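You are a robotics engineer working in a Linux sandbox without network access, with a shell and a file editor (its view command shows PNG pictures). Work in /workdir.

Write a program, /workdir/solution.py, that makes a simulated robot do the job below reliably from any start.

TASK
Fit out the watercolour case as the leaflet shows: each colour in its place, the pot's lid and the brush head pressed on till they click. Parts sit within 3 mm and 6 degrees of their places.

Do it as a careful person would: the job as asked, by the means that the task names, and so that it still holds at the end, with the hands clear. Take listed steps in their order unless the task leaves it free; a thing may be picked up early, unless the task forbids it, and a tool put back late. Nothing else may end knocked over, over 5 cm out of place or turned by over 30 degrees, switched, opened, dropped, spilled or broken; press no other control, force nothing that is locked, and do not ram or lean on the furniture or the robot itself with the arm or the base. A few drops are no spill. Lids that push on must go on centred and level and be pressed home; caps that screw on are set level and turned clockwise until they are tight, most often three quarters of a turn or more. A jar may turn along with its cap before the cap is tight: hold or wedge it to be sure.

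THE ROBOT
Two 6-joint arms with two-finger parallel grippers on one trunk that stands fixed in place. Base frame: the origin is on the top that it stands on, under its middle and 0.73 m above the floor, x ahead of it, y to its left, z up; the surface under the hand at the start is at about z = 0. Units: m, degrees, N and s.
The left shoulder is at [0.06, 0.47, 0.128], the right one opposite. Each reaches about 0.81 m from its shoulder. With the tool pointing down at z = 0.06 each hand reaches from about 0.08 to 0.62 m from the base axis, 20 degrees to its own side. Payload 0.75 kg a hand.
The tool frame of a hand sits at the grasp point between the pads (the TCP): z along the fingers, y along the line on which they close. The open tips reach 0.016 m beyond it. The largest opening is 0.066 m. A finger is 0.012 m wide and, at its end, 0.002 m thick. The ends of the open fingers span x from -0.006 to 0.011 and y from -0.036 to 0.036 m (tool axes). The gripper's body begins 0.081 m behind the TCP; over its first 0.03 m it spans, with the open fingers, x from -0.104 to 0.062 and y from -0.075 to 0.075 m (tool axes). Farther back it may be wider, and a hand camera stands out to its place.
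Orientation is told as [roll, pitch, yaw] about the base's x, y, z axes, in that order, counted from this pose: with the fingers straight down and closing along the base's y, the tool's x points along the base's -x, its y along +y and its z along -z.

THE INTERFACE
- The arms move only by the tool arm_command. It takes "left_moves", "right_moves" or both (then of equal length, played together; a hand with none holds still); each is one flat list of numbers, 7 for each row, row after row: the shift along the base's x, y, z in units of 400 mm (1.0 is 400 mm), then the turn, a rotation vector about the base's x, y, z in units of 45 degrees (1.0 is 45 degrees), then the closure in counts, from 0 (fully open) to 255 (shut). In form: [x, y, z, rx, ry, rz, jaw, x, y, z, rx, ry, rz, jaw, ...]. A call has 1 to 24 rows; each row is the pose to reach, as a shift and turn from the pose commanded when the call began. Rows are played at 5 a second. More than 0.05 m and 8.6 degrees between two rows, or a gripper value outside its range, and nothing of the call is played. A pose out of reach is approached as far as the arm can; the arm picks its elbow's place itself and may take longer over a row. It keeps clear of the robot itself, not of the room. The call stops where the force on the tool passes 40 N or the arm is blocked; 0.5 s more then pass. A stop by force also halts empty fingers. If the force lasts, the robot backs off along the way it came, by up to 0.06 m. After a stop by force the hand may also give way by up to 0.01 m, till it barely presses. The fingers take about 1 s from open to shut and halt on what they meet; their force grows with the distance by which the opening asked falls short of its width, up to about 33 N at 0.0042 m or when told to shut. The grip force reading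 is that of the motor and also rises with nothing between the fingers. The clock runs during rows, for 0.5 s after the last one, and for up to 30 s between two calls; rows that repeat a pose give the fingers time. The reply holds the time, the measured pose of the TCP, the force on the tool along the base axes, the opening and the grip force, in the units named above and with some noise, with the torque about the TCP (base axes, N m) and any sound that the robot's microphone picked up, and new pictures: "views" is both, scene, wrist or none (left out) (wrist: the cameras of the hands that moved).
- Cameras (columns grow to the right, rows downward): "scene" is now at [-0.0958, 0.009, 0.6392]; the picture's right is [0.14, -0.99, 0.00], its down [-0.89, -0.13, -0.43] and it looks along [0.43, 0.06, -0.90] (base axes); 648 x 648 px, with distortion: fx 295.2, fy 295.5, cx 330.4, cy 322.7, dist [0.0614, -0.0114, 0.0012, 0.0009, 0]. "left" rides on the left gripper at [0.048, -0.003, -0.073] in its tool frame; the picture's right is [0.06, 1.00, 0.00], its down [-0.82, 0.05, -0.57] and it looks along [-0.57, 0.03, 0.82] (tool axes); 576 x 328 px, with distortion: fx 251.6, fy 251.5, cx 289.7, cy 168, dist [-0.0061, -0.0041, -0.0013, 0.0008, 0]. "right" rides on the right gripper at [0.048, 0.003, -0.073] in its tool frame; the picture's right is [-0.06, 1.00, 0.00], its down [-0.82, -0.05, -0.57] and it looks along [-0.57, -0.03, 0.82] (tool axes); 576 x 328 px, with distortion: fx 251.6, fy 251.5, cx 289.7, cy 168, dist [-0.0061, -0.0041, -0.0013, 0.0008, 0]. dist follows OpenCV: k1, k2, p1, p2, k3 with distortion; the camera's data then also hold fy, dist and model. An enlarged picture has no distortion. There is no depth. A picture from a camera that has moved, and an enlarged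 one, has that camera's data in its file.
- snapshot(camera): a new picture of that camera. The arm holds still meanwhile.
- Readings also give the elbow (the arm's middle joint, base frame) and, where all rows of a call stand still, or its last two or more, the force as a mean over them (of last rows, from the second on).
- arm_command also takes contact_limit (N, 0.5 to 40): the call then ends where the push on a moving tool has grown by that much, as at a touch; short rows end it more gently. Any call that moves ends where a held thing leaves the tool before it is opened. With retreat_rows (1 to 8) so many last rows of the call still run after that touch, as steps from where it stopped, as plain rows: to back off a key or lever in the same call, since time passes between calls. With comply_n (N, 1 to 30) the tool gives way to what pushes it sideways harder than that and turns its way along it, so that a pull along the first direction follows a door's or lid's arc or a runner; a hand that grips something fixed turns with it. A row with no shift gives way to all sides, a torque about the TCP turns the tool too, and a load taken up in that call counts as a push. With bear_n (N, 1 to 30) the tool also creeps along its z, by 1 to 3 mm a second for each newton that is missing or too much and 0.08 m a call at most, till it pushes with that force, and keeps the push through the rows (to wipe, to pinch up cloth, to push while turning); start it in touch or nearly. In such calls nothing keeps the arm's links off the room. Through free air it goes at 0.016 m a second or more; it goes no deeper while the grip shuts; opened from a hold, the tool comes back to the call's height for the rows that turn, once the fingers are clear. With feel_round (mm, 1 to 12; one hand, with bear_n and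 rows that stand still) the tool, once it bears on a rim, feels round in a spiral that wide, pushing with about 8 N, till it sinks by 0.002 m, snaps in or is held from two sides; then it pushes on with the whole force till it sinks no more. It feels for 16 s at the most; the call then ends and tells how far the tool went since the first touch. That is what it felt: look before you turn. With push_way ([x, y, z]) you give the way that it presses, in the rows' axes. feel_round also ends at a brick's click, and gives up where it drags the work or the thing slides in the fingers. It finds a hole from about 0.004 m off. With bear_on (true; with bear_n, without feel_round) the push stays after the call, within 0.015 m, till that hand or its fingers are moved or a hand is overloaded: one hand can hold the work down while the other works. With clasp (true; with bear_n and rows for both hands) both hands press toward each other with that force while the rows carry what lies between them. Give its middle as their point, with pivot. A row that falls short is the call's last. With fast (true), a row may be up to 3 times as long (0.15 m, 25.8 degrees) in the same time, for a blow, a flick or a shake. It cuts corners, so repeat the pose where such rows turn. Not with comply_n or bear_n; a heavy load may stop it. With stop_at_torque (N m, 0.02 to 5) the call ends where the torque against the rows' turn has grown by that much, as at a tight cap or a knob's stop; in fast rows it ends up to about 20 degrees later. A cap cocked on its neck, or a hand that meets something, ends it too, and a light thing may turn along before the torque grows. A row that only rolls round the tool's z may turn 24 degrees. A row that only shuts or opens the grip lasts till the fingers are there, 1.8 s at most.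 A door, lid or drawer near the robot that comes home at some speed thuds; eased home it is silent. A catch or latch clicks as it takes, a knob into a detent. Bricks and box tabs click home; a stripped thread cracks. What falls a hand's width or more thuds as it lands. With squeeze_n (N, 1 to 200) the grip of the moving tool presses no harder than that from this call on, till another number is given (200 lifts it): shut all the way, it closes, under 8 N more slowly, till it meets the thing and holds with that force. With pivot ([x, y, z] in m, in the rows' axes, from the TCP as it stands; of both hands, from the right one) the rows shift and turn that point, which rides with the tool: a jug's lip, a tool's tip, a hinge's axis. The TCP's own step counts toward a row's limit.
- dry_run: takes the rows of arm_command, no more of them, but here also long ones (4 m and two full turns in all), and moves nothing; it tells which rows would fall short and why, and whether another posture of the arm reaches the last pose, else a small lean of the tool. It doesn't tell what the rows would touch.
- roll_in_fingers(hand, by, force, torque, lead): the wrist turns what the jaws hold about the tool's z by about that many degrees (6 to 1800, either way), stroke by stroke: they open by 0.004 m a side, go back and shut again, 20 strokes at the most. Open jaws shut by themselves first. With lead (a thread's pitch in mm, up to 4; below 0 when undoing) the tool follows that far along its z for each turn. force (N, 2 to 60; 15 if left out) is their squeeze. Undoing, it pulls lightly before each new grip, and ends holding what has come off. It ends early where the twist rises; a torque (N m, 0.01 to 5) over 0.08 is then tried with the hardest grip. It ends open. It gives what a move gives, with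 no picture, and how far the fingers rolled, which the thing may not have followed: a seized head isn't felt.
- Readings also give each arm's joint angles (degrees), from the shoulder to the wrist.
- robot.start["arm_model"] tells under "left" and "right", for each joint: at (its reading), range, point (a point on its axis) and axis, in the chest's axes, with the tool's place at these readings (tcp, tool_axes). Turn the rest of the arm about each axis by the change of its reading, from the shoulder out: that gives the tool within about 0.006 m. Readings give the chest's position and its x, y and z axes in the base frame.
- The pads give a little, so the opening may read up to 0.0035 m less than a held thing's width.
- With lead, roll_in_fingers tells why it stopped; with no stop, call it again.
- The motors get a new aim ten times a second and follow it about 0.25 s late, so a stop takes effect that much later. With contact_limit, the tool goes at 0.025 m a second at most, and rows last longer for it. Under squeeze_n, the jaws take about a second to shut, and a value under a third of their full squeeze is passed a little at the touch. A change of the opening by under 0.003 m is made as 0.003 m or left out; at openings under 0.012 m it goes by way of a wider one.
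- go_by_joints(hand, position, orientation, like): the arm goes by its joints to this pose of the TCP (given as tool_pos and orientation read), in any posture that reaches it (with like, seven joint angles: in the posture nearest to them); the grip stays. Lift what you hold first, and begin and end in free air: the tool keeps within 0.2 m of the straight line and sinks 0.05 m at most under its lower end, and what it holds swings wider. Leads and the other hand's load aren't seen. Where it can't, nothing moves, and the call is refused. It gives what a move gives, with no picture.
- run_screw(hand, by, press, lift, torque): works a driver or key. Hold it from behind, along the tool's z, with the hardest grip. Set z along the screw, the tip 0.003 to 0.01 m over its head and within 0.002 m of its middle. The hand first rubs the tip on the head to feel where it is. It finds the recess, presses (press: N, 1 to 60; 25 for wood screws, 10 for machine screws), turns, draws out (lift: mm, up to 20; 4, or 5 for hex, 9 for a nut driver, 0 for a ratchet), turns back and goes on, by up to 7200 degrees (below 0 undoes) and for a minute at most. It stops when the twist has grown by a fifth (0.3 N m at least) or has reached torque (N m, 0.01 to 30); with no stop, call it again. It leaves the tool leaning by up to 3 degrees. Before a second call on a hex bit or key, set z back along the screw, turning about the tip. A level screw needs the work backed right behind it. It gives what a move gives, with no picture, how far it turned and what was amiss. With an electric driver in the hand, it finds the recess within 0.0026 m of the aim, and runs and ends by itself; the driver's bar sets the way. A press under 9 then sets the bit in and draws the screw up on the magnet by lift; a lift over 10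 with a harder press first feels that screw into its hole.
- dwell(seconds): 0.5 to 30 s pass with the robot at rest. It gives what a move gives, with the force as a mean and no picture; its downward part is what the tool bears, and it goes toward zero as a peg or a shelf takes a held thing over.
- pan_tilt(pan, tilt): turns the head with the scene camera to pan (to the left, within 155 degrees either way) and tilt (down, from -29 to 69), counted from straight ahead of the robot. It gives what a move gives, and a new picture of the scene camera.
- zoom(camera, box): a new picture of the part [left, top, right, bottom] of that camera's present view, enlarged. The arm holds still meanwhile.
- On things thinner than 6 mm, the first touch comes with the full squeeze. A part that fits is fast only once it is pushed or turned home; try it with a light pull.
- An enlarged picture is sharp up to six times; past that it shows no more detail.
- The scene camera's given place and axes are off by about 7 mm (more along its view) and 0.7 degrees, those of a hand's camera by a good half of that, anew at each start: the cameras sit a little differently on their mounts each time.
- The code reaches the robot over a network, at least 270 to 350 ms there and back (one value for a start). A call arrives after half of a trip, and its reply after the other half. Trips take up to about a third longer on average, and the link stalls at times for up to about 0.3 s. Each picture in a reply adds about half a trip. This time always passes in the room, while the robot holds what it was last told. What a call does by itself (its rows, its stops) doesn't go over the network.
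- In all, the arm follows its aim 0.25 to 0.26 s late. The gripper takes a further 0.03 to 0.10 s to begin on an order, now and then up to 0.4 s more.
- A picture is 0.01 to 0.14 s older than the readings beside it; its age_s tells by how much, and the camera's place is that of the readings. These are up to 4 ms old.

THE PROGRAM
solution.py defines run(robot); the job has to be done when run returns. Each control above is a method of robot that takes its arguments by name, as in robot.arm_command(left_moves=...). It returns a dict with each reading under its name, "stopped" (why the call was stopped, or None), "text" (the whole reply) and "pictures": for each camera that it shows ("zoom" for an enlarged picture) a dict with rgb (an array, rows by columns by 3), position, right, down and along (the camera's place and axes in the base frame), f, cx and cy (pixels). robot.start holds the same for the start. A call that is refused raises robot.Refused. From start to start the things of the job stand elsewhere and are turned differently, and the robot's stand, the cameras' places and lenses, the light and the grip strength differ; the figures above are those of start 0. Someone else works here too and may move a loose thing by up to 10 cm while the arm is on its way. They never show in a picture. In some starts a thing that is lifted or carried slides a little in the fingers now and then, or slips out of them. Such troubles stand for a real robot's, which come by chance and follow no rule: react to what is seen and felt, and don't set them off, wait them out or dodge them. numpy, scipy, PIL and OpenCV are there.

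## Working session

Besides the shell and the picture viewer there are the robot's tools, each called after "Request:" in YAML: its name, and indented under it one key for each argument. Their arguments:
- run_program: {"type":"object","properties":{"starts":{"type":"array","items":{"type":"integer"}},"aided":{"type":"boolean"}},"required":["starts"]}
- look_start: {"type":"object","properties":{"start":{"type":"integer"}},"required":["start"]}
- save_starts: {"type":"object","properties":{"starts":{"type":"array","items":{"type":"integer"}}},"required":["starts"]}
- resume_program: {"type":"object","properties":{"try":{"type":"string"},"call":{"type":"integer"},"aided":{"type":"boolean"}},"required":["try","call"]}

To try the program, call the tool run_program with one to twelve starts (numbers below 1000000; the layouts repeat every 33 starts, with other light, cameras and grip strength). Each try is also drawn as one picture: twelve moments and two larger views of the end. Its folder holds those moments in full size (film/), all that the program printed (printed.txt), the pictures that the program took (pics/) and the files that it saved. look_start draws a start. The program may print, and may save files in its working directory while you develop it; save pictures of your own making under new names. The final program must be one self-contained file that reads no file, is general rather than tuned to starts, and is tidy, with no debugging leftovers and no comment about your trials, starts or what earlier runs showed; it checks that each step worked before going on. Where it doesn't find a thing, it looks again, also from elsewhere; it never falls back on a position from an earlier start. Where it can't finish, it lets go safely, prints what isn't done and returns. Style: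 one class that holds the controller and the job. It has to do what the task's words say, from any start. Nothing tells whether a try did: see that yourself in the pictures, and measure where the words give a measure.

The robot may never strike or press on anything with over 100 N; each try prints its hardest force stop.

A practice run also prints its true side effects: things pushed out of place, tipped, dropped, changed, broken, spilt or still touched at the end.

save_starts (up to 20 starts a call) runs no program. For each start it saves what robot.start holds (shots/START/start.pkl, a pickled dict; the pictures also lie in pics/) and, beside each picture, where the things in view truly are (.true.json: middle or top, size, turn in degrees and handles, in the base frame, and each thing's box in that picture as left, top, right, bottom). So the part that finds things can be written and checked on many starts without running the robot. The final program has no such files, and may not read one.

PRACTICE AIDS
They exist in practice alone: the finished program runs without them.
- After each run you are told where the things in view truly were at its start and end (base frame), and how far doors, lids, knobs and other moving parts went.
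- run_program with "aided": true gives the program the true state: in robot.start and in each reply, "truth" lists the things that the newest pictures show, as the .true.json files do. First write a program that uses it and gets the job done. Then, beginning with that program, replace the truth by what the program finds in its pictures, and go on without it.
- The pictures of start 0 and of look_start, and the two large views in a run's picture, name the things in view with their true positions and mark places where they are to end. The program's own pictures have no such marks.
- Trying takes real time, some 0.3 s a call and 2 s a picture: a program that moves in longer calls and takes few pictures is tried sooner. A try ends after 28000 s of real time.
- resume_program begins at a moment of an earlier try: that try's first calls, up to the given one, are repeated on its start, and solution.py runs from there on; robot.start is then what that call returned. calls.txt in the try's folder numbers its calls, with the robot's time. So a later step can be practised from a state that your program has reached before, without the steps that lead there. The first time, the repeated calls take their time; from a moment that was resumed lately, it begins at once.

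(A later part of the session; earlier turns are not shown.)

Request:
run_program:
  starts: [33,34,36,38,39,41,42,43]
  aided: true

```text
start 33: the program ran to its end; ended at 442 s after 211 calls; force stops 0; side effects: pb head is still touched; pb head does not stay where it was left; picture: runs/038_start33/film.png
truly, at the start (base frame, m): pan carrier middle [0.512, -0.074, 0.018], turned -91.0 degrees; pan carrier middle [0.185, -0.22, 0.013], turned -91.0 degrees; yellow paint pan middle [0.213, 0.203, 0.019], turned 167.0 degrees; orange paint pan middle [0.177, 0.283, 0.007], turned 138.0 degrees; red paint pan middle [0.3, 0.349, 0.019], turned -47.0 degrees; pink paint pan middle [0.394, 0.52, 0.007], turned -74.0 degrees; purple paint pan middle [0.209, 0.091, 0.019], turned 162.0 degrees; blue paint pan middle [0.259, 0.456, 0.019], turned -21.0 degrees; teal paint pan middle [0.226, 0.272, 0.019], turned 163.0 degrees; green paint pan middle [0.545, 0.379, 0.007], turned 55.0 degrees; beige paint pan middle [0.32, 0.455, 0.019], turned 7.0 degrees; brown paint pan middle [0.464, 0.502, 0.014], turned -58.0 degrees; grey paint pan middle [0.539, 0.423, 0.01], turned 154.0 degrees; black paint pan middle [0.388, 0.455, 0.019], turned 28.0 degrees; mixing dish middle [0.372, -0.171, 0.021], turned 10.0 degrees; blotting block middle [0.28, -0.168, 0.023], turned 167.0 degrees
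truly, at the end (base frame, m): pan carrier middle [0.512, -0.074, 0.018], turned -91.0 degrees; pan carrier middle [0.185, -0.22, 0.013], turned -91.0 degrees; yellow paint pan middle [0.213, 0.203, 0.019], turned 167.0 degrees; orange paint pan middle [0.177, 0.283, 0.007], turned 138.0 degrees; red paint pan middle [0.3, 0.349, 0.019], turned -47.0 degrees; pink paint pan middle [0.394, 0.52, 0.007], turned -74.0 degrees; purple paint pan middle [0.209, 0.091, 0.019], turned 162.0 degrees; blue paint pan middle [0.259, 0.456, 0.019], turned -21.0 degrees; teal paint pan middle [0.226, 0.272, 0.019], turned 163.0 degrees; green paint pan middle [0.545, 0.379, 0.007], turned 55.0 degrees; beige paint pan middle [0.32, 0.455, 0.019], turned 7.0 degrees; brown paint pan middle [0.464, 0.503, 0.013], turned -61.0 degrees; grey paint pan middle [0.539, 0.423, 0.01], turned 154.0 degrees; black paint pan middle [0.388, 0.455, 0.019], turned 28.0 degrees; mixing dish middle [0.372, -0.171, 0.021], turned 10.0 degrees; blotting block middle [0.28, -0.168, 0.023], turned 167.0 degrees

start 34: the program ran to its end; ended at 557 s after 237 calls; force stops 0; side effects: none; picture: runs/038_start34/film.png
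truly, at the start (base frame, m): pan carrier middle [0.471, -0.199, 0.018], turned 82.0 degrees; pan carrier middle [0.405, -0.183, 0.018], turned -90.0 degrees; yellow paint pan middle [0.34, 0.5, 0.015], turned -145.0 degrees; orange paint pan middle [0.205, 0.328, 0.019], turned 159.0 degrees; red paint pan middle [0.539, 0.415, 0.007], turned 172.0 degrees; pink paint pan middle [0.242, 0.513, 0.007], turned 30.0 degrees; purple paint pan middle [0.389, 0.467, 0.019], turned 173.0 degrees; blue paint pan middle [0.389, 0.349, 0.019], turned -96.0 degrees; teal paint pan middle [0.221, 0.396, 0.019], turned 170.0 degrees; green paint pan middle [0.291, 0.453, 0.019], turned 76.0 degrees; beige paint pan middle [0.324, 0.26, 0.019], turned 42.0 degrees; brown paint pan middle [0.435, 0.471, 0.019], turned 10.0 degrees; grey paint pan middle [0.49, 0.406, 0.019], turned 25.0 degrees; black paint pan middle [0.163, 0.222, 0.007], turned 93.0 degrees; mixing dish middle [0.32, -0.135, 0.021], turned -169.0 degrees; blotting block middle [0.206, 0.141, 0.023], turned -31.0 degrees
truly, at the end (base frame, m): pan carrier middle [0.471, -0.199, 0.018], turned 82.0 degrees; pan carrier middle [0.405, -0.183, 0.018], turned -90.0 degrees; yellow paint pan middle [0.34, 0.501, 0.015], turned -144.0 degrees; orange paint pan middle [0.205, 0.328, 0.019], turned 159.0 degrees; red paint pan middle [0.539, 0.415, 0.007], turned 172.0 degrees; pink paint pan middle [0.242, 0.513, 0.007], turned 30.0 degrees; purple paint pan middle [0.389, 0.467, 0.019], turned 173.0 degrees; blue paint pan middle [0.389, 0.349, 0.019], turned -96.0 degrees; teal paint pan middle [0.221, 0.396, 0.019], turned 170.0 degrees; green paint pan middle [0.291, 0.453, 0.019], turned 76.0 degrees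; beige paint pan middle [0.324, 0.26, 0.019], turned 42.0 degrees; brown paint pan middle [0.435, 0.471, 0.019], turned 10.0 degrees; grey paint pan middle [0.49, 0.406, 0.019], turned 25.0 degrees; black paint pan middle [0.163, 0.222, 0.007], turned 93.0 degrees; mixing dish middle [0.32, -0.135, 0.021], turned -169.0 degrees; blotting block middle [0.206, 0.141, 0.023], turned -31.0 degrees

start 36: the program ran to its end; ended at 1301 s after 507 calls; force stops 0; side effects: none; picture: runs/038_start36/film.png
truly, at the start (base frame, m): pan carrier middle [0.531, -0.268, 0.017], turned -27.0 degrees; pan carrier middle [0.405, -0.233, 0.018], turned -90.0 degrees; yellow paint pan middle [0.504, 0.097, 0.019], turned 173.0 degrees; orange paint pan middle [0.336, 0.353, 0.019], turned 82.0 degrees; red paint pan middle [0.204, 0.212, 0.019], turned -15.0 degrees; pink paint pan middle [0.261, 0.308, 0.019], turned -131.0 degrees; purple paint pan middle [0.22, 0.261, 0.019], turned -113.0 degrees; blue paint pan middle [0.544, 0.35, 0.007], turned -2.0 degrees; teal paint pan middle [0.219, 0.441, 0.019], turned -10.0 degrees; green paint pan middle [0.164, 0.338, 0.007], turned -161.0 degrees; beige paint pan middle [0.487, 0.201, 0.019], turned 95.0 degrees; brown paint pan middle [0.547, 0.274, 0.007], turned -96.0 degrees; grey paint pan middle [0.363, 0.212, 0.019], turned -133.0 degrees; black paint pan middle [0.27, 0.228, 0.019], turned 176.0 degrees; mixing dish middle [0.211, -0.002, 0.021], turned 158.0 degrees; blotting block middle [0.18, -0.285, 0.017], turned -74.0 degrees
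truly, at the end (base frame, m): pan carrier middle [0.531, -0.268, 0.017], turned -27.0 degrees; pan carrier middle [0.405, -0.233, 0.018], turned -90.0 degrees; yellow paint pan middle [0.504, 0.097, 0.019], turned 173.0 degrees; orange paint pan middle [0.336, 0.353, 0.019], turned 82.0 degrees; red paint pan middle [0.204, 0.212, 0.019], turned -15.0 degrees; pink paint pan middle [0.261, 0.308, 0.019], turned -131.0 degrees; purple paint pan middle [0.22, 0.261, 0.019], turned -113.0 degrees; blue paint pan middle [0.544, 0.35, 0.007], turned -2.0 degrees; teal paint pan middle [0.219, 0.441, 0.019], turned -10.0 degrees; green paint pan middle [0.164, 0.338, 0.007], turned -161.0 degrees; beige paint pan middle [0.487, 0.201, 0.019], turned 95.0 degrees; brown paint pan middle [0.547, 0.274, 0.007], turned -96.0 degrees; grey paint pan middle [0.363, 0.212, 0.019], turned -133.0 degrees; black paint pan middle [0.27, 0.228, 0.019], turned 176.0 degrees; mixing dish middle [0.211, -0.002, 0.021], turned 158.0 degrees; blotting block middle [0.18, -0.285, 0.017], turned -74.0 degrees

start 38: the program ran to its end; ended at 624 s after 291 calls; force stops 0; side effects: none; picture: runs/038_start38/film.png
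truly, at the start (base frame, m): pan carrier middle [0.475, -0.133, 0.018], turned -90.0 degrees; pan carrier middle [0.405, -0.133, 0.018], turned -90.0 degrees; yellow paint pan middle [0.321, 0.549, 0.015], turned 42.0 degrees; orange paint pan middle [0.179, 0.524, 0.007], turned 116.0 degrees; red paint pan middle [0.535, 0.302, 0.016], turned 98.0 degrees; pink paint pan middle [0.26, 0.396, 0.019], turned -31.0 degrees; purple paint pan middle [0.426, 0.559, 0.012], turned -162.0 degrees; blue paint pan middle [0.514, 0.562, 0.01], turned 134.0 degrees; teal paint pan middle [0.514, 0.48, 0.019], turned -79.0 degrees; green paint pan middle [0.429, 0.337, 0.019], turned -18.0 degrees; beige paint pan middle [0.161, 0.289, 0.007], turned -109.0 degrees; brown paint pan middle [0.16, 0.203, 0.007], turned -55.0 degrees; grey paint pan middle [0.418, 0.472, 0.019], turned 96.0 degrees; black paint pan middle [0.313, 0.46, 0.019], turned -9.0 degrees; mixing dish middle [0.156, -0.065, 0.009], turned -51.0 degrees; blotting block middle [0.327, -0.121, 0.023], turned -157.0 degrees
truly, at the end (base frame, m): pan carrier middle [0.475, -0.133, 0.018], turned -90.0 degrees; pan carrier middle [0.405, -0.133, 0.018], turned -90.0 degrees; yellow paint pan middle [0.321, 0.55, 0.015], turned 44.0 degrees; orange paint pan middle [0.179, 0.524, 0.007], turned 116.0 degrees; red paint pan middle [0.535, 0.302, 0.016], turned 98.0 degrees; pink paint pan middle [0.26, 0.396, 0.019], turned -31.0 degrees; purple paint pan middle [0.426, 0.559, 0.012], turned -163.0 degrees; blue paint pan middle [0.514, 0.562, 0.01], turned 134.0 degrees; teal paint pan middle [0.514, 0.48, 0.019], turned -79.0 degrees; green paint pan middle [0.429, 0.337, 0.019], turned -18.0 degrees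; beige paint pan middle [0.161, 0.289, 0.007], turned -109.0 degrees; brown paint pan middle [0.16, 0.203, 0.007], turned -55.0 degrees; grey paint pan middle [0.418, 0.472, 0.019], turned 96.0 degrees; black paint pan middle [0.313, 0.46, 0.019], turned -9.0 degrees; mixing dish middle [0.156, -0.065, 0.009], turned -51.0 degrees; blotting block middle [0.327, -0.121, 0.023], turned -157.0 degrees

start 39: the program ran to its end; ended at 634 s after 279 calls; force stops 0; side effects: none; picture: runs/038_start39/film.png
truly, at the start (base frame, m): pan carrier middle [0.521, -0.241, 0.018], turned 120.0 degrees; pan carrier middle [0.405, -0.183, 0.018], turned -90.0 degrees; yellow paint pan middle [0.399, 0.521, 0.007], turned -18.0 degrees; orange paint pan middle [0.443, 0.505, 0.013], turned 22.0 degrees; red paint pan middle [0.201, 0.079, 0.019], turned -19.0 degrees; pink paint pan middle [0.548, 0.426, 0.007], turned -84.0 degrees; purple paint pan middle [0.228, 0.018, 0.019], turned 102.0 degrees; blue paint pan middle [0.54, 0.47, 0.007], turned -76.0 degrees; teal paint pan middle [0.248, 0.408, 0.019], turned 117.0 degrees; green paint pan middle [0.179, 0.304, 0.007], turned 77.0 degrees; beige paint pan middle [0.265, 0.51, 0.007], turned 67.0 degrees; brown paint pan middle [0.442, 0.243, 0.019], turned 89.0 degrees; grey paint pan middle [0.323, 0.468, 0.019], turned 77.0 degrees; black paint pan middle [0.501, 0.085, 0.019], turned 1.0 degrees; mixing dish middle [0.255, -0.188, 0.021], turned -121.0 degrees; blotting block middle [0.206, 0.15, 0.023], turned 167.0 degrees
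truly, at the end (base frame, m): pan carrier middle [0.521, -0.241, 0.018], turned 120.0 degrees; pan carrier middle [0.405, -0.183, 0.018], turned -90.0 degrees; yellow paint pan middle [0.399, 0.521, 0.007], turned -18.0 degrees; orange paint pan middle [0.443, 0.505, 0.013], turned 22.0 degrees; red paint pan middle [0.201, 0.079, 0.019], turned -19.0 degrees; pink paint pan middle [0.548, 0.426, 0.007], turned -84.0 degrees; purple paint pan middle [0.228, 0.018, 0.019], turned 102.0 degrees; blue paint pan middle [0.54, 0.47, 0.007], turned -76.0 degrees; teal paint pan middle [0.248, 0.408, 0.019], turned 117.0 degrees; green paint pan middle [0.179, 0.304, 0.007], turned 77.0 degrees; beige paint pan middle [0.265, 0.51, 0.007], turned 67.0 degrees; brown paint pan middle [0.442, 0.243, 0.019], turned 89.0 degrees; grey paint pan middle [0.323, 0.468, 0.019], turned 77.0 degrees; black paint pan middle [0.501, 0.085, 0.019], turned 1.0 degrees; mixing dish middle [0.255, -0.188, 0.021], turned -121.0 degrees; blotting block middle [0.206, 0.15, 0.023], turned 167.0 degrees

start 41: the program ran to its end; ended at 608 s after 245 calls; force stops 0; side effects: none; picture: runs/038_start41/film.png
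truly, at the start (base frame, m): pan carrier middle [0.569, -0.148, 0.014], turned 25.0 degrees; pan carrier middle [0.405, -0.133, 0.018], turned -90.0 degrees; yellow paint pan middle [0.38, 0.384, 0.019], turned -112.0 degrees; orange paint pan middle [0.509, 0.197, 0.019], turned 163.0 degrees; red paint pan middle [0.445, 0.376, 0.019], turned -97.0 degrees; pink paint pan middle [0.201, 0.268, 0.019], turned 75.0 degrees; purple paint pan middle [0.158, 0.012, 0.007], turned 158.0 degrees; blue paint pan middle [0.431, 0.58, 0.007], turned 151.0 degrees; teal paint pan middle [0.231, 0.414, 0.019], turned 40.0 degrees; green paint pan middle [0.28, 0.573, 0.007], turned -88.0 degrees; beige paint pan middle [0.217, 0.459, 0.019], turned 107.0 degrees; brown paint pan middle [0.457, 0.455, 0.019], turned -51.0 degrees; grey paint pan middle [0.545, 0.488, 0.007], turned 89.0 degrees; black paint pan middle [0.492, 0.384, 0.019], turned 29.0 degrees; mixing dish middle [0.336, -0.172, 0.021], turned 127.0 degrees; blotting block middle [0.185, 0.143, 0.019], turned 153.0 degrees
truly, at the end (base frame, m): pan carrier middle [0.57, -0.148, 0.014], turned 25.0 degrees; pan carrier middle [0.405, -0.133, 0.018], turned -90.0 degrees; yellow paint pan middle [0.38, 0.384, 0.019], turned -112.0 degrees; orange paint pan middle [0.509, 0.197, 0.019], turned 163.0 degrees; red paint pan middle [0.445, 0.376, 0.019], turned -97.0 degrees; pink paint pan middle [0.201, 0.268, 0.019], turned 75.0 degrees; purple paint pan middle [0.158, 0.012, 0.007], turned 158.0 degrees; blue paint pan middle [0.431, 0.58, 0.007], turned 151.0 degrees; teal paint pan middle [0.231, 0.414, 0.019], turned 40.0 degrees; green paint pan middle [0.28, 0.573, 0.007], turned -88.0 degrees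; beige paint pan middle [0.217, 0.459, 0.019], turned 107.0 degrees; brown paint pan middle [0.457, 0.455, 0.019], turned -51.0 degrees; grey paint pan middle [0.545, 0.488, 0.007], turned 89.0 degrees; black paint pan middle [0.492, 0.384, 0.019], turned 29.0 degrees; mixing dish middle [0.336, -0.172, 0.021], turned 127.0 degrees; blotting block middle [0.185, 0.143, 0.019], turned 154.0 degrees

start 42: the program ran to its end; ended at 481 s after 213 calls; force stops 0; side effects: none; picture: runs/038_start42/film.png
truly, at the start (base frame, m): pan carrier middle [0.61, -0.215, 0.006], turned -89.0 degrees; pan carrier middle [0.4, -0.133, 0.018], turned -17.0 degrees; yellow paint pan middle [0.503, 0.208, 0.019], turned 135.0 degrees; orange paint pan middle [0.377, 0.499, 0.015], turned 49.0 degrees; red paint pan middle [0.16, 0.317, 0.007], turned 11.0 degrees; pink paint pan middle [0.415, 0.401, 0.019], turned 54.0 degrees; purple paint pan middle [0.215, 0.514, 0.007], turned -20.0 degrees; blue paint pan middle [0.226, 0.444, 0.019], turned 47.0 degrees; teal paint pan middle [0.442, 0.334, 0.019], turned -130.0 degrees; green paint pan middle [0.438, 0.245, 0.019], turned 179.0 degrees; beige paint pan middle [0.493, 0.373, 0.019], turned -170.0 degrees; brown paint pan middle [0.518, 0.489, 0.019], turned -85.0 degrees; grey paint pan middle [0.25, 0.348, 0.019], turned 42.0 degrees; black paint pan middle [0.296, 0.509, 0.01], turned 111.0 degrees; mixing dish middle [0.168, -0.088, 0.009], turned 161.0 degrees; blotting block middle [0.201, 0.089, 0.023], turned -119.0 degrees
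truly, at the end (base frame, m): pan carrier middle [0.61, -0.215, 0.006], turned -89.0 degrees; pan carrier middle [0.4, -0.133, 0.018], turned -17.0 degrees; yellow paint pan middle [0.503, 0.208, 0.019], turned 135.0 degrees; orange paint pan middle [0.377, 0.5, 0.015], turned 53.0 degrees; red paint pan middle [0.16, 0.317, 0.007], turned 11.0 degrees; pink paint pan middle [0.415, 0.401, 0.019], turned 54.0 degrees; purple paint pan middle [0.215, 0.514, 0.007], turned -20.0 degrees; blue paint pan middle [0.226, 0.444, 0.019], turned 47.0 degrees; teal paint pan middle [0.442, 0.334, 0.019], turned -130.0 degrees; green paint pan middle [0.438, 0.245, 0.019], turned 179.0 degrees; beige paint pan middle [0.493, 0.373, 0.019], turned -170.0 degrees; brown paint pan middle [0.518, 0.489, 0.019], turned -85.0 degrees; grey paint pan middle [0.25, 0.348, 0.019], turned 42.0 degrees; black paint pan middle [0.296, 0.509, 0.01], turned 111.0 degrees; mixing dish middle [0.168, -0.088, 0.009], turned 161.0 degrees; blotting block middle [0.201, 0.089, 0.023], turned -119.0 degrees

start 43: the program ran to its end; ended at 516 s after 226 calls; force stops 0; side effects: none; picture: runs/038_start43/film.png
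truly, at the start (base frame, m): pan carrier middle [0.475, -0.133, 0.018], turned -90.0 degrees; pan carrier middle [0.405, -0.133, 0.018], turned -90.0 degrees; yellow paint pan middle [0.211, 0.081, 0.019], turned 3.0 degrees; orange paint pan middle [0.365, 0.443, 0.019], turned -17.0 degrees; red paint pan middle [0.171, 0.319, 0.007], turned 36.0 degrees; pink paint pan middle [0.323, 0.501, 0.019], turned 44.0 degrees; purple paint pan middle [0.421, 0.499, 0.019], turned 11.0 degrees; blue paint pan middle [0.483, 0.242, 0.019], turned -7.0 degrees; teal paint pan middle [0.495, 0.371, 0.019], turned 174.0 degrees; green paint pan middle [0.226, 0.343, 0.019], turned 172.0 degrees; beige paint pan middle [0.518, 0.008, 0.019], turned 126.0 degrees; brown paint pan middle [0.397, 0.594, 0.007], turned -107.0 degrees; grey paint pan middle [0.415, 0.447, 0.019], turned -63.0 degrees; black paint pan middle [0.174, 0.4, 0.007], turned 103.0 degrees; mixing dish middle [0.566, -0.163, 0.009], turned -97.0 degrees; blotting block middle [0.166, 0.137, 0.011], turned -157.0 degrees
truly, at the end (base frame, m): pan carrier middle [0.475, -0.133, 0.018], turned -90.0 degrees; pan carrier middle [0.405, -0.133, 0.018], turned -90.0 degrees; yellow paint pan middle [0.211, 0.081, 0.019], turned 3.0 degrees; orange paint pan middle [0.365, 0.443, 0.019], turned -17.0 degrees; red paint pan middle [0.171, 0.319, 0.007], turned 36.0 degrees; pink paint pan middle [0.323, 0.501, 0.019], turned 44.0 degrees; purple paint pan middle [0.421, 0.499, 0.019], turned 11.0 degrees; blue paint pan middle [0.483, 0.242, 0.019], turned -7.0 degrees; teal paint pan middle [0.495, 0.371, 0.019], turned 174.0 degrees; green paint pan middle [0.226, 0.343, 0.019], turned 172.0 degrees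; beige paint pan middle [0.518, 0.008, 0.019], turned 126.0 degrees; brown paint pan middle [0.397, 0.594, 0.007], turned -107.0 degrees; grey paint pan middle [0.415, 0.447, 0.019], turned -63.0 degrees; black paint pan middle [0.174, 0.4, 0.007], turned 103.0 degrees; mixing dish middle [0.566, -0.163, 0.009], turned -97.0 degrees; blotting block middle [0.166, 0.137, 0.011], turned -157.0 degrees
```

```bash
cd /workdir/runs; for r in 038_start*; do echo "== $r"; grep -hE "== plan|survey|inspect|refind|TROUBLE|SHORT|STOPPED|EXC|END|CHECK|REVIEW|NOT HOME|HEARD" $r/log.txt | sed 's/np.float64//; s/array//' | cut -c1-135 | awk '/inspect.*\[\]$/{k++; next} {if(k)print "   ("k" empty inspects)"; k=0; print}'; done
```

```text
== 038_start33
16 113s survey [('stand', 0.54), ('handle', 0.6), ('pot', 0.66), ('pan', 0.65), ('pan', 0.64)] missing ['pan']
16 113s == plan brush handle right final 2.14 lean [22. 22.] [ 325. -287.   52.] [306. -10.  61.]
17 167s refind 0.87 [-3.9  4.7 -0.1  0.3  0.  -0. ]
17 167s == plan brush handle right final 2.13 lean [22. 22.] [ 321. -282.   52.] [306. -10.  61.]
18 176s refind 0.79 [-0.2 -1.6 -0.  -0.   0.   0. ]
18 195s TROUBLE DROP emulated
19 205s TROUBLE the right hand is held up
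20 222s TROUBLE the right hand is held up
21 269s survey [('pan', 0.65), ('pan', 0.64)] missing ['pan']
21 269s == plan brush handle right final 2.04 lean [22. 22.] [ 332. -231.   52.] [306. -10.  61.]
22 323s refind 0.81 [-1.2  2.1 -0.1  0.5  0.5  0. ]
30 373s CHECK brush handle True 0.73 [ 0.4  0.6 -0.7  0.5  0.1 -0. ]
30 373s == plan brush head right final 3.25 lean [23. 22.] [ 242. -285.   41.] [306. -10. 119.]
31 384s refind 0.87 [-0.9  1.5  0.4  0.4  0.1 -0. ]
31 405s TROUBLE DROP emulated
32 412s TROUBLE the head is not seen in the hand
33 424s TROUBLE the head is not seen in the hand
34 442s TROUBLE the right hand is held up
34 442s EXC 'too many troubles'
34 442s END real 518 cpu 103 ['brush head']
== 038_start34
16 123s survey [('stand', 0.57), ('pan', 0.63)] missing []
16 123s == plan brush handle right final 2.14 lean [22. 22.] [ 338. -279.   52.] [321.  -5.  61.]
17 165s refind 0.79 [ 0.3  1.2 -0.4 -0.   0.3 -0. ]
17 183s TROUBLE DROP emulated
18 232s survey [('pan', 0.64)] missing []
18 232s == plan brush handle right final 2.19 lean [22. 22.] [ 263. -227.   52.] [321.  -5.  61.]
19 275s refind 0.81 [ 0.   1.9 -0.6 -0.1  0.5 -0.1]
29 350s CHECK brush handle True 0.71 [ 0.1 -0.2 -0.3  0.7  0.2 -0.1]
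29 350s == plan brush head right final 3.26 lean [23. 22.] [ 257. -279.   41.] [321.  -5. 119.]
30 360s refind 0.84 [-0.1  2.4  0.3  0.3 -0.4 -0.1]
30 378s TROUBLE DROP emulated
31 384s TROUBLE the head is not seen in the hand
32 398s TROUBLE the head is not seen in the hand
33 411s TROUBLE the head is not seen in the hand
33 429s survey [('pan', 0.63)] missing []
33 429s == plan brush head right stage 13.80 lean [1. 0.] [ 263. -238.   18.] [ 229. -198.   18.]
34 469s refind 0.63 [ 0.2  2.  -0.4 -0.6 -0.5  0.4]
35 497s == plan brush head right final 8.62 lean [37. 52.] [ 228. -197.   18.] [321.  -5. 119.]
36 502s refind 0.66 [ 0.8  0.3  0.8 -1.1 -0.  -0.4]
40 539s HEARD snap
42 547s CHECK brush head True 0.73 [-0.3  0.1  0.5  0.5 -1.1 -0.1]
42 556s REVIEW brush head True 0.75 [-0.2  0.7  0.  -0.9  0.2  0. ]
43 556s EXC 'done'
43 556s END real 664 cpu 135 []
== 038_start36
16 121s survey [('stand', 0.57), ('handle', 0.59), ('pan', 0.65), ('pan', 0.62)] missing []
16 121s == plan brush handle right final 2.12 lean [23. 22.] [ 345. -345.   52.] [326. -66.  61.]
17 163s refind 0.85 [-5.6  5.3 -0.3  0.3  0.2  0.1]
17 163s == plan brush handle right final 2.11 lean [22. 22.] [ 340. -340.   52.] [326. -66.  61.]
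18 173s refind 0.77 [-1.3  0.7 -0.1 -0.  -0.1 -0.1]
18 192s TROUBLE DROP emulated
19 209s TROUBLE the right hand is held up
   (4 empty inspects)
24 327s survey [('pan', 0.66), ('pan', 0.65)] missing ['handle']
   (41 empty inspects)
65 643s TROUBLE the brush handle is not to be found
65 655s survey [('pan', 0.65), ('pan', 0.65)] missing ['handle']
   (1 empty inspects)
67 709s inspect [ 264.29 -378.09   15.  ] [('handle', 0.47, ([ 328.44, -293.54,   17.75]), (-0.0))]
67 709s == plan brush handle right final 10.94 lean [33. 60.] [ 328. -294.   18.] [326. -66.  61.]
68 745s refind 0.35 [-23.4 -10.9  -0.1   0.   -0.   -0.4]
68 745s == plan brush handle right final 9.53 lean [30. 60.] [ 305. -304.   18.] [326. -66.  61.]
69 778s refind 0.37 [  7.3   3.2  34.6  39.2 -81.1  -0.3]
69 778s == plan brush handle right final 3.26 lean [22. 22.] [ 312. -301.   52.] [326. -66.  61.]
70 786s refind 0.07 [0. 0. 0. 0. 0. 0.]
70 786s TROUBLE the handle is not where it was
71 845s inspect [ 312.32 -301.24   52.18] [('handle', 0.57, ([ 314.64, -300.22,   17.61]), (0.0))]
71 845s survey [('pan', 0.66), ('pan', 0.64), ('handle', 0.57)] missing []
71 845s == plan brush handle right final 13.75 lean [33. 60.] [ 315. -300.   18.] [326. -66.  61.]
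72 882s refind 0.39 [ 6.3  4.1 -0.5 -0.   0.   0.3]
72 882s == plan brush handle right final 13.54 lean [33. 60.] [ 321. -296.   17.] [326. -66.  61.]
73 916s refind 0.34 [-10.7  -4.3   0.    3.7  -7.4 179.5]
73 916s == plan brush handle right stage 18.19 lean [12.  8.] [ 310. -300.   17.] [ 290. -241.   18.]
74 955s refind 0.35 [ 0.1  1.9  0.2  0.2 -0.4  0.4]
75 983s == plan brush handle right final 10.25 lean [45. 45.] [ 291. -241.   18.] [326. -66.  61.]
76 1017s refind 0.68 [ 1.4  0.2 -0.8 -0.   0.1  0.3]
84 1072s CHECK brush handle True 0.80 [ 0.1  1.  -0.7  0.3  0.2 -0.1]
84 1072s == plan brush head right final 3.38 lean [23. 22.] [ 260. -340.   41.] [326. -66. 119.]
85 1083s refind 0.88 [-0.9  2.2  0.4  0.4  0.1  0.1]
85 1104s TROUBLE DROP emulated
85 1117s STOPPED stopped in row 7 (right hand): the held thing left the tool; the commanded pose is now the measured one
85 1117s TROUBLE stopped in row 7 (right hand): the held thing left the tool; the commanded pose is now the measured one
86 1174s inspect [ 267.46 -328.31  100.08] [('head', 0.61, ([ 219.58, -303.  ,   17.6 ]), (-0.0))]
86 1174s survey [('pan', 0.66), ('pan', 0.66), ('head', 0.61)] missing []
86 1174s == plan brush head right stage 14.41 lean [0. 0.] [ 220. -303.   18.] [ 300. -155.   18.]
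87 1208s refind 0.56 [ 0.4 -0.4 -0.1  0.3  0.1 -0.5]
88 1238s == plan brush head right final 8.52 lean [37. 52.] [ 301. -155.   18.] [326. -66. 119.]
89 1242s refind 0.71 [-0.9  1.2  1.2 -0.2 -0.6 -0.6]
93 1283s HEARD snap
95 1292s CHECK brush head True 0.65 [ 0.4 -1.3 -0.   0.1  0.  -0. ]
95 1300s REVIEW brush head True 0.78 [-0.2  0.5  0.   0.6  0.5  0. ]
96 1300s EXC 'done'
96 1300s END real 1322 cpu 493 []
== 038_start38
16 116s survey [('stand', 0.59), ('pan', 0.65)] missing ['pan']
16 116s == plan brush handle right final 2.20 lean [23. 22.] [ 323. -231.   52.] [308.  43.  61.]
17 168s refind 0.84 [ 0.4  1.3 -0.4  0.1  0.1 -0. ]
17 185s TROUBLE DROP emulated
18 196s TROUBLE the right hand is held up
19 212s TROUBLE the right hand is held up
20 252s survey [('handle', 0.55), ('pan', 0.61)] missing ['pan']
20 252s == plan brush handle right stage 14.11 lean [0. 0.] [ 362. -179.   18.] [311. -53.  18.]
21 328s refind 0.32 [ 0.9  1.9  0.2 -0.  -0.2  0.9]
22 353s == plan brush handle right final 8.83 lean [30. 60.] [310. -55.  18.] [308.  43.  61.]
23 357s refind 0.53 [-11.    4.2  -0.8  -0.   -0.2   0.3]
23 357s == plan brush handle right final 9.92 lean [30. 60.] [299. -50.  17.] [308.  43.  61.]
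24 390s refind 0.51 [ 0.3 -0.4  0.5  0.1  0.2 -0. ]
30 430s   NOT HOME [ 0.2  1.3  4.2  0.2  0.1 -0. ]
36 460s CHECK brush handle False 0.72 [-0.2  0.9  2.5  0.8  0.5 -0.1]
36 460s == plan brush handle right final 3.48 lean [23. 22.] [308.  44.  64.] [308.  43.  61.]
37 467s refind 0.77 [-0.5 -2.4 -3.1 -0.7 -0.3  0. ]
39 467s CHECK brush handle True 0.78 [ 0.2 -0.3 -0.1  0.3 -0.1  0. ]
39 467s == plan brush head right final 3.27 lean [23. 22.] [ 242. -231.   41.] [308.  43. 119.]
40 475s refind 0.91 [-0.7  2.1 -0.   0.  -0.  -0. ]
40 495s TROUBLE DROP emulated
40 505s STOPPED stopped in row 24 (right hand): the held thing left the tool; the commanded pose is now the measured one
40 505s TROUBLE stopped in row 24 (right hand): the held thing left the tool; the commanded pose is now the measured one
41 562s inspect [ 251.68 -220.95  100.25] [('head', 0.51, ([ 209.61, -220.04,   17.7 ]), (-0.0))]
41 562s survey [('pan', 0.63), ('head', 0.51)] missing ['pan']
41 562s == plan brush head right final 9.04 lean [30. 60.] [ 210. -220.   18.] [308.  43. 119.]
42 570s refind 0.72 [-0.6 -0.6  0.4 -0.2 -0.   2.9]
46 608s HEARD snap
48 615s CHECK brush head True 0.71 [-0.6  3.4  1.  -0.2  0.1  0.1]
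48 623s REVIEW brush head True 0.74 [0.2 0.1 0.1 0.2 0.4 0. ]
49 623s EXC 'done'
49 623s END real 818 cpu 219 []
== 038_start39
16 120s survey [('stand', 0.59), ('pan', 0.66), ('pan', 0.65), ('pan', 0.62), ('pan', 0.6)] missing []
16 120s == plan brush handle right final 2.13 lean [22. 22.] [ 329. -277.   52.] [312.  -2.  61.]
17 161s refind 0.84 [-0.5  2.  -0.2  0.4 -0.3  0. ]
17 178s TROUBLE DROP emulated
18 193s TROUBLE the right hand is held up
19 205s TROUBLE the right hand is held up
20 220s TROUBLE the right hand is held up
   (1 empty inspects)
22 311s inspect [535.5  480.94   6.98] [('pan', 0.83, ([536.24, 480.97,   7.43]), (1.0))]
22 311s survey [('pan', 0.65), ('pan', 0.61)] missing ['handle']
   (7 empty inspects)
30 371s inspect [ 339.98 -194.49   15.01] [('handle', 0.42, ([ 328.71, -168.3 ,   17.81]), (-0.0))]
30 371s == plan brush handle right final 8.73 lean [30. 60.] [ 329. -168.   18.] [312.  -2.  61.]
31 379s refind 0.54 [-1.  -1.6 -1.2  0.2  0.  -0.8]
39 418s CHECK brush handle True 0.83 [-0.6  0.7 -0.2 -0.3 -0.  -0.1]
39 418s == plan brush head right final 3.27 lean [23. 22.] [ 248. -277.   41.] [312.  -2. 119.]
40 430s refind 0.83 [-2.   2.1  0.6  0.4  0.2 -0.1]
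40 450s TROUBLE DROP emulated
40 462s STOPPED stopped in row 6 (right hand): the held thing left the tool; the commanded pose is now the measured one
40 462s TROUBLE stopped in row 6 (right hand): the held thing left the tool; the commanded pose is now the measured one
40 474s survey [('handle', 0.54), ('pan', 0.66), ('pan', 0.64), ('pan', 0.62)] missing ['pan']
40 474s == plan brush head right stage 15.20 lean [7. 8.] [ 127. -264.    6.] [ 338. -178.   18.]
41 550s refind 0.69 [ 0.5  1.5 -0.5 -0.2  0.2 -2.6]
42 577s == plan brush head right final 8.55 lean [37. 52.] [ 339. -178.   18.] [312.  -2. 119.]
43 582s refind 0.71 [-0.6 -1.6  0.5  0.4  0.2 -0.3]
47 618s HEARD snap
49 626s CHECK brush head True 0.77 [ 0.1 -1.4  0.2 -0.3 -0.   0. ]
49 633s REVIEW brush head True 0.81 [-0.5 -0.2  0.1 -1.1  0.5  0. ]
50 633s EXC 'done'
50 633s END real 725 cpu 183 []
== 038_start41
16 121s survey [('stand', 0.59), ('pan', 0.65)] missing []
16 121s == plan brush handle right final 2.19 lean [22. 22.] [ 326. -239.   52.] [313.  36.  61.]
17 161s refind 0.78 [-1.2  2.2 -0.3  0.2 -0.1 -0.1]
17 178s TROUBLE DROP emulated
18 190s TROUBLE the right hand is held up
19 204s TROUBLE the right hand is held up
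20 219s TROUBLE the right hand is held up
21 292s inspect [ 328.06 -108.38   63.8 ] [('handle', 0.49, ([ 367.33, -115.07,   17.66]), (-0.0))]
21 292s survey [('pan', 0.65), ('handle', 0.49)] missing []
21 292s == plan brush handle right final 12.31 lean [30. 60.] [ 367. -115.   18.] [313.  36.  61.]
22 327s refind 0.41 [-6.7  1.8 34.8 19.  88.3 -1.9]
22 327s == plan brush handle right final 2.10 lean [22. 22.] [ 361. -113.   52.] [313.  36.  61.]
23 336s refind 0.63 [ -6.4   2.  -34.3  12.2  88.6  -1.9]
23 336s == plan brush handle right final 9.74 lean [31. 60.] [ 354. -111.   18.] [313.  36.  61.]
24 372s refind 0.60 [-4.5 -0.4 -0.  -0.  -0.1 -3.3]
32 431s CHECK brush handle True 0.81 [-0.1  1.2 -0.6  0.8  0.4  0.1]
32 431s == plan brush head right final 3.36 lean [22. 22.] [ 246. -238.   41.] [313.  36. 119.]
33 437s refind 0.93 [ 2.3  1.3  0.1  0.2 -0.3 -0.1]
33 454s TROUBLE DROP emulated
33 467s STOPPED stopped in row 8 (right hand): the held thing left the tool; the commanded pose is now the measured one
33 467s TROUBLE stopped in row 8 (right hand): the held thing left the tool; the commanded pose is now the measured one
33 477s survey [('handle', 0.6), ('head', 0.63), ('pan', 0.64)] missing []
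33 477s == plan brush head right stage 13.91 lean [1. 0.] [ 269. -265.   18.] [305. -74.  18.]
34 517s refind 0.66 [-0.9  2.3 -0.4 -0.2 -0.3  0.1]
35 546s == plan brush head right final 8.64 lean [37. 53.] [305. -73.  18.] [313.  36. 119.]
36 550s refind 0.73 [ 0.5  0.4  1.6 -0.4 -0.7  0.2]
40 592s HEARD snap
42 600s CHECK brush head True 0.81 [-1.3 -0.   0.6 -1.   0.5  0.1]
42 607s REVIEW brush head True 0.74 [ 0.2  0.5  0.1 -0.5  0.4 -0. ]
43 607s EXC 'done'
43 607s END real 809 cpu 225 []
== 038_start42
16 120s survey [('stand', 0.59), ('handle', 0.63)] missing ['pan']
16 120s == plan brush handle right final 2.14 lean [22. 22.] [ 333. -289.   52.] [318. -14.  61.]
17 173s refind 0.88 [ 1.3  0.9 -0.2  0.1 -0.   0. ]
17 195s TROUBLE DROP emulated
18 206s TROUBLE the right hand is held up
19 221s TROUBLE the right hand is held up
20 237s TROUBLE the right hand is held up
20 257s survey [] missing ['pan']
20 257s == plan brush handle right final 2.02 lean [22. 22.] [ 388. -236.   52.] [318. -14.  61.]
21 311s refind 0.89 [ 0.4  1.  -0.2  0.2  0.3  0. ]
33 434s CHECK brush handle True 0.81 [-0.1  0.1  0.5  1.4  0.3  0. ]
33 434s == plan brush head right final 3.27 lean [22. 22.] [ 252. -288.   41.] [318. -14. 119.]
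34 445s refind 0.90 [ 1.9  3.3  0.4  0.2 -0.3  0.1]
34 464s TROUBLE DROP emulated
35 470s TROUBLE the head is not seen in the hand
35 481s STOPPED stopped in row 24 (right hand): the held thing left the tool; the commanded pose is now the measured one
35 481s TROUBLE stopped in row 24 (right hand): the held thing left the tool; the commanded pose is now the measured one
35 481s EXC 'too many troubles'
35 481s END real 575 cpu 104 ['brush head']
== 038_start43
16 123s survey [('stand', 0.57), ('block', 0.53), ('pan', 0.65)] missing []
16 123s == plan brush handle right final 2.20 lean [22. 22.] [ 333. -237.   52.] [318.  38.  61.]
17 163s refind 0.70 [-0.9  0.4 -0.6 -0.2 -0.1  0. ]
17 182s TROUBLE DROP emulated
18 219s survey [('block', 0.53), ('pan', 0.66)] missing []
18 219s == plan brush handle right final 2.12 lean [22. 22.] [ 337. -173.   52.] [318.  38.  61.]
19 261s refind 0.82 [-1.1  2.6 -0.5  0.6  0.5  0.1]
27 311s CHECK brush handle True 0.74 [ 0.4  0.2 -0.2  1.  -0.4 -0.1]
27 311s == plan brush head right final 3.26 lean [23. 22.] [ 253. -236.   41.] [318.  38. 119.]
28 319s refind 0.86 [-0.6  0.3  0.1  0.1  0.2  0.1]
28 336s TROUBLE DROP emulated
29 347s TROUBLE the right hand is held up
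30 360s TROUBLE the head is not seen in the hand
31 367s TROUBLE the head is not seen in the hand
31 388s survey [('head', 0.65), ('block', 0.5)] missing []
31 388s == plan brush head right stage 13.66 lean [1. 0.] [ 254. -209.   18.] [250. -53.  18.]
32 428s refind 0.61 [-0.7 -0.  -0.4 -0.2 -0.9 -0.4]
33 457s == plan brush head right final 8.65 lean [37. 53.] [251. -53.  18.] [319.  38. 119.]
34 462s refind 0.73 [-1.   1.7  1.1 -0.2 -0.7  0.2]
38 499s HEARD snap
40 507s CHECK brush head True 0.80 [-0.7 -0.1  0.1 -0.4 -0.5 -0. ]
40 514s REVIEW brush head True 0.73 [ 0.6  0.2  0.2 -0.4  0.6 -0. ]
41 514s EXC 'done'
41 514s END real 629 cpu 138 []
```

```bash
cd /workdir; ls; ls src dev; wc -l main.py; cat build.sh; ls runs | tail -5
```

```text
__pycache__
build.sh
dev
main.py
mont.py
pics
runs
shots
solution.py
src
start0
dev:
__pycache__
an1.py
an2.py
an3.py
an4.py
an5.py
an6.py
armfit.py
armfit2.py
ba.py
body.py
cal0.pkl
cal0.py
cal1.pkl
cal1.py
casefit.py
col1.py
col2.py
data.py
det1.py
det2.py
det3.py
det4.py
det5.py
devjob.py
dry1.py
dry2.py
dry3.py
ed.py
endpics.py
exp1.py
fing2.py
fing3.py
fingfit.py
geo.py
gr.py
gr2.py
kin.py
l.sh
main_036.py
o1.py
off.py
old_main.py
partfit.py
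partfit2.py
plan1.py
plot.py
prof.py
reg.py
s.py
scene0.pkl
scenefit.py
shp.py
sol_037.py
sol_dev.py
st.py
sv.py
t1.py
t10.py
t11.py
t12.py
t13.py
t14.py
t15.py
t16.py
t17.py
t18.py
t19.py
t2.py
t3.py
t4.py
t5.py
t6.py
t7.py
t8.py
t9.py
vis.py
wb.py
wb2.py

src:
a_geom.py
b_shapes.py
c_vision.py
d_gripper.py
e_job.py
f_detect.py
g_plan.py
h_calibrate.py
i_handle.py
j_run.py
z_run.py
1888 main.py
#!/bin/bash
cd /workdir; python3 - <<'P'
import glob,re
s=''.join(open(f).read() for f in sorted(glob.glob('src/[a-z]_*.py')))
s=re.sub(r'\n+(# -{20,} \w[^\n]*\n)',r'\n\n\n\1',s)
s=re.sub(r'\n+(class Job|def run\(robot)',r'\n\n\n\1',s)
open('main.py','w').write(s)
P
038_start38
038_start39
038_start41
038_start42
038_start43
```

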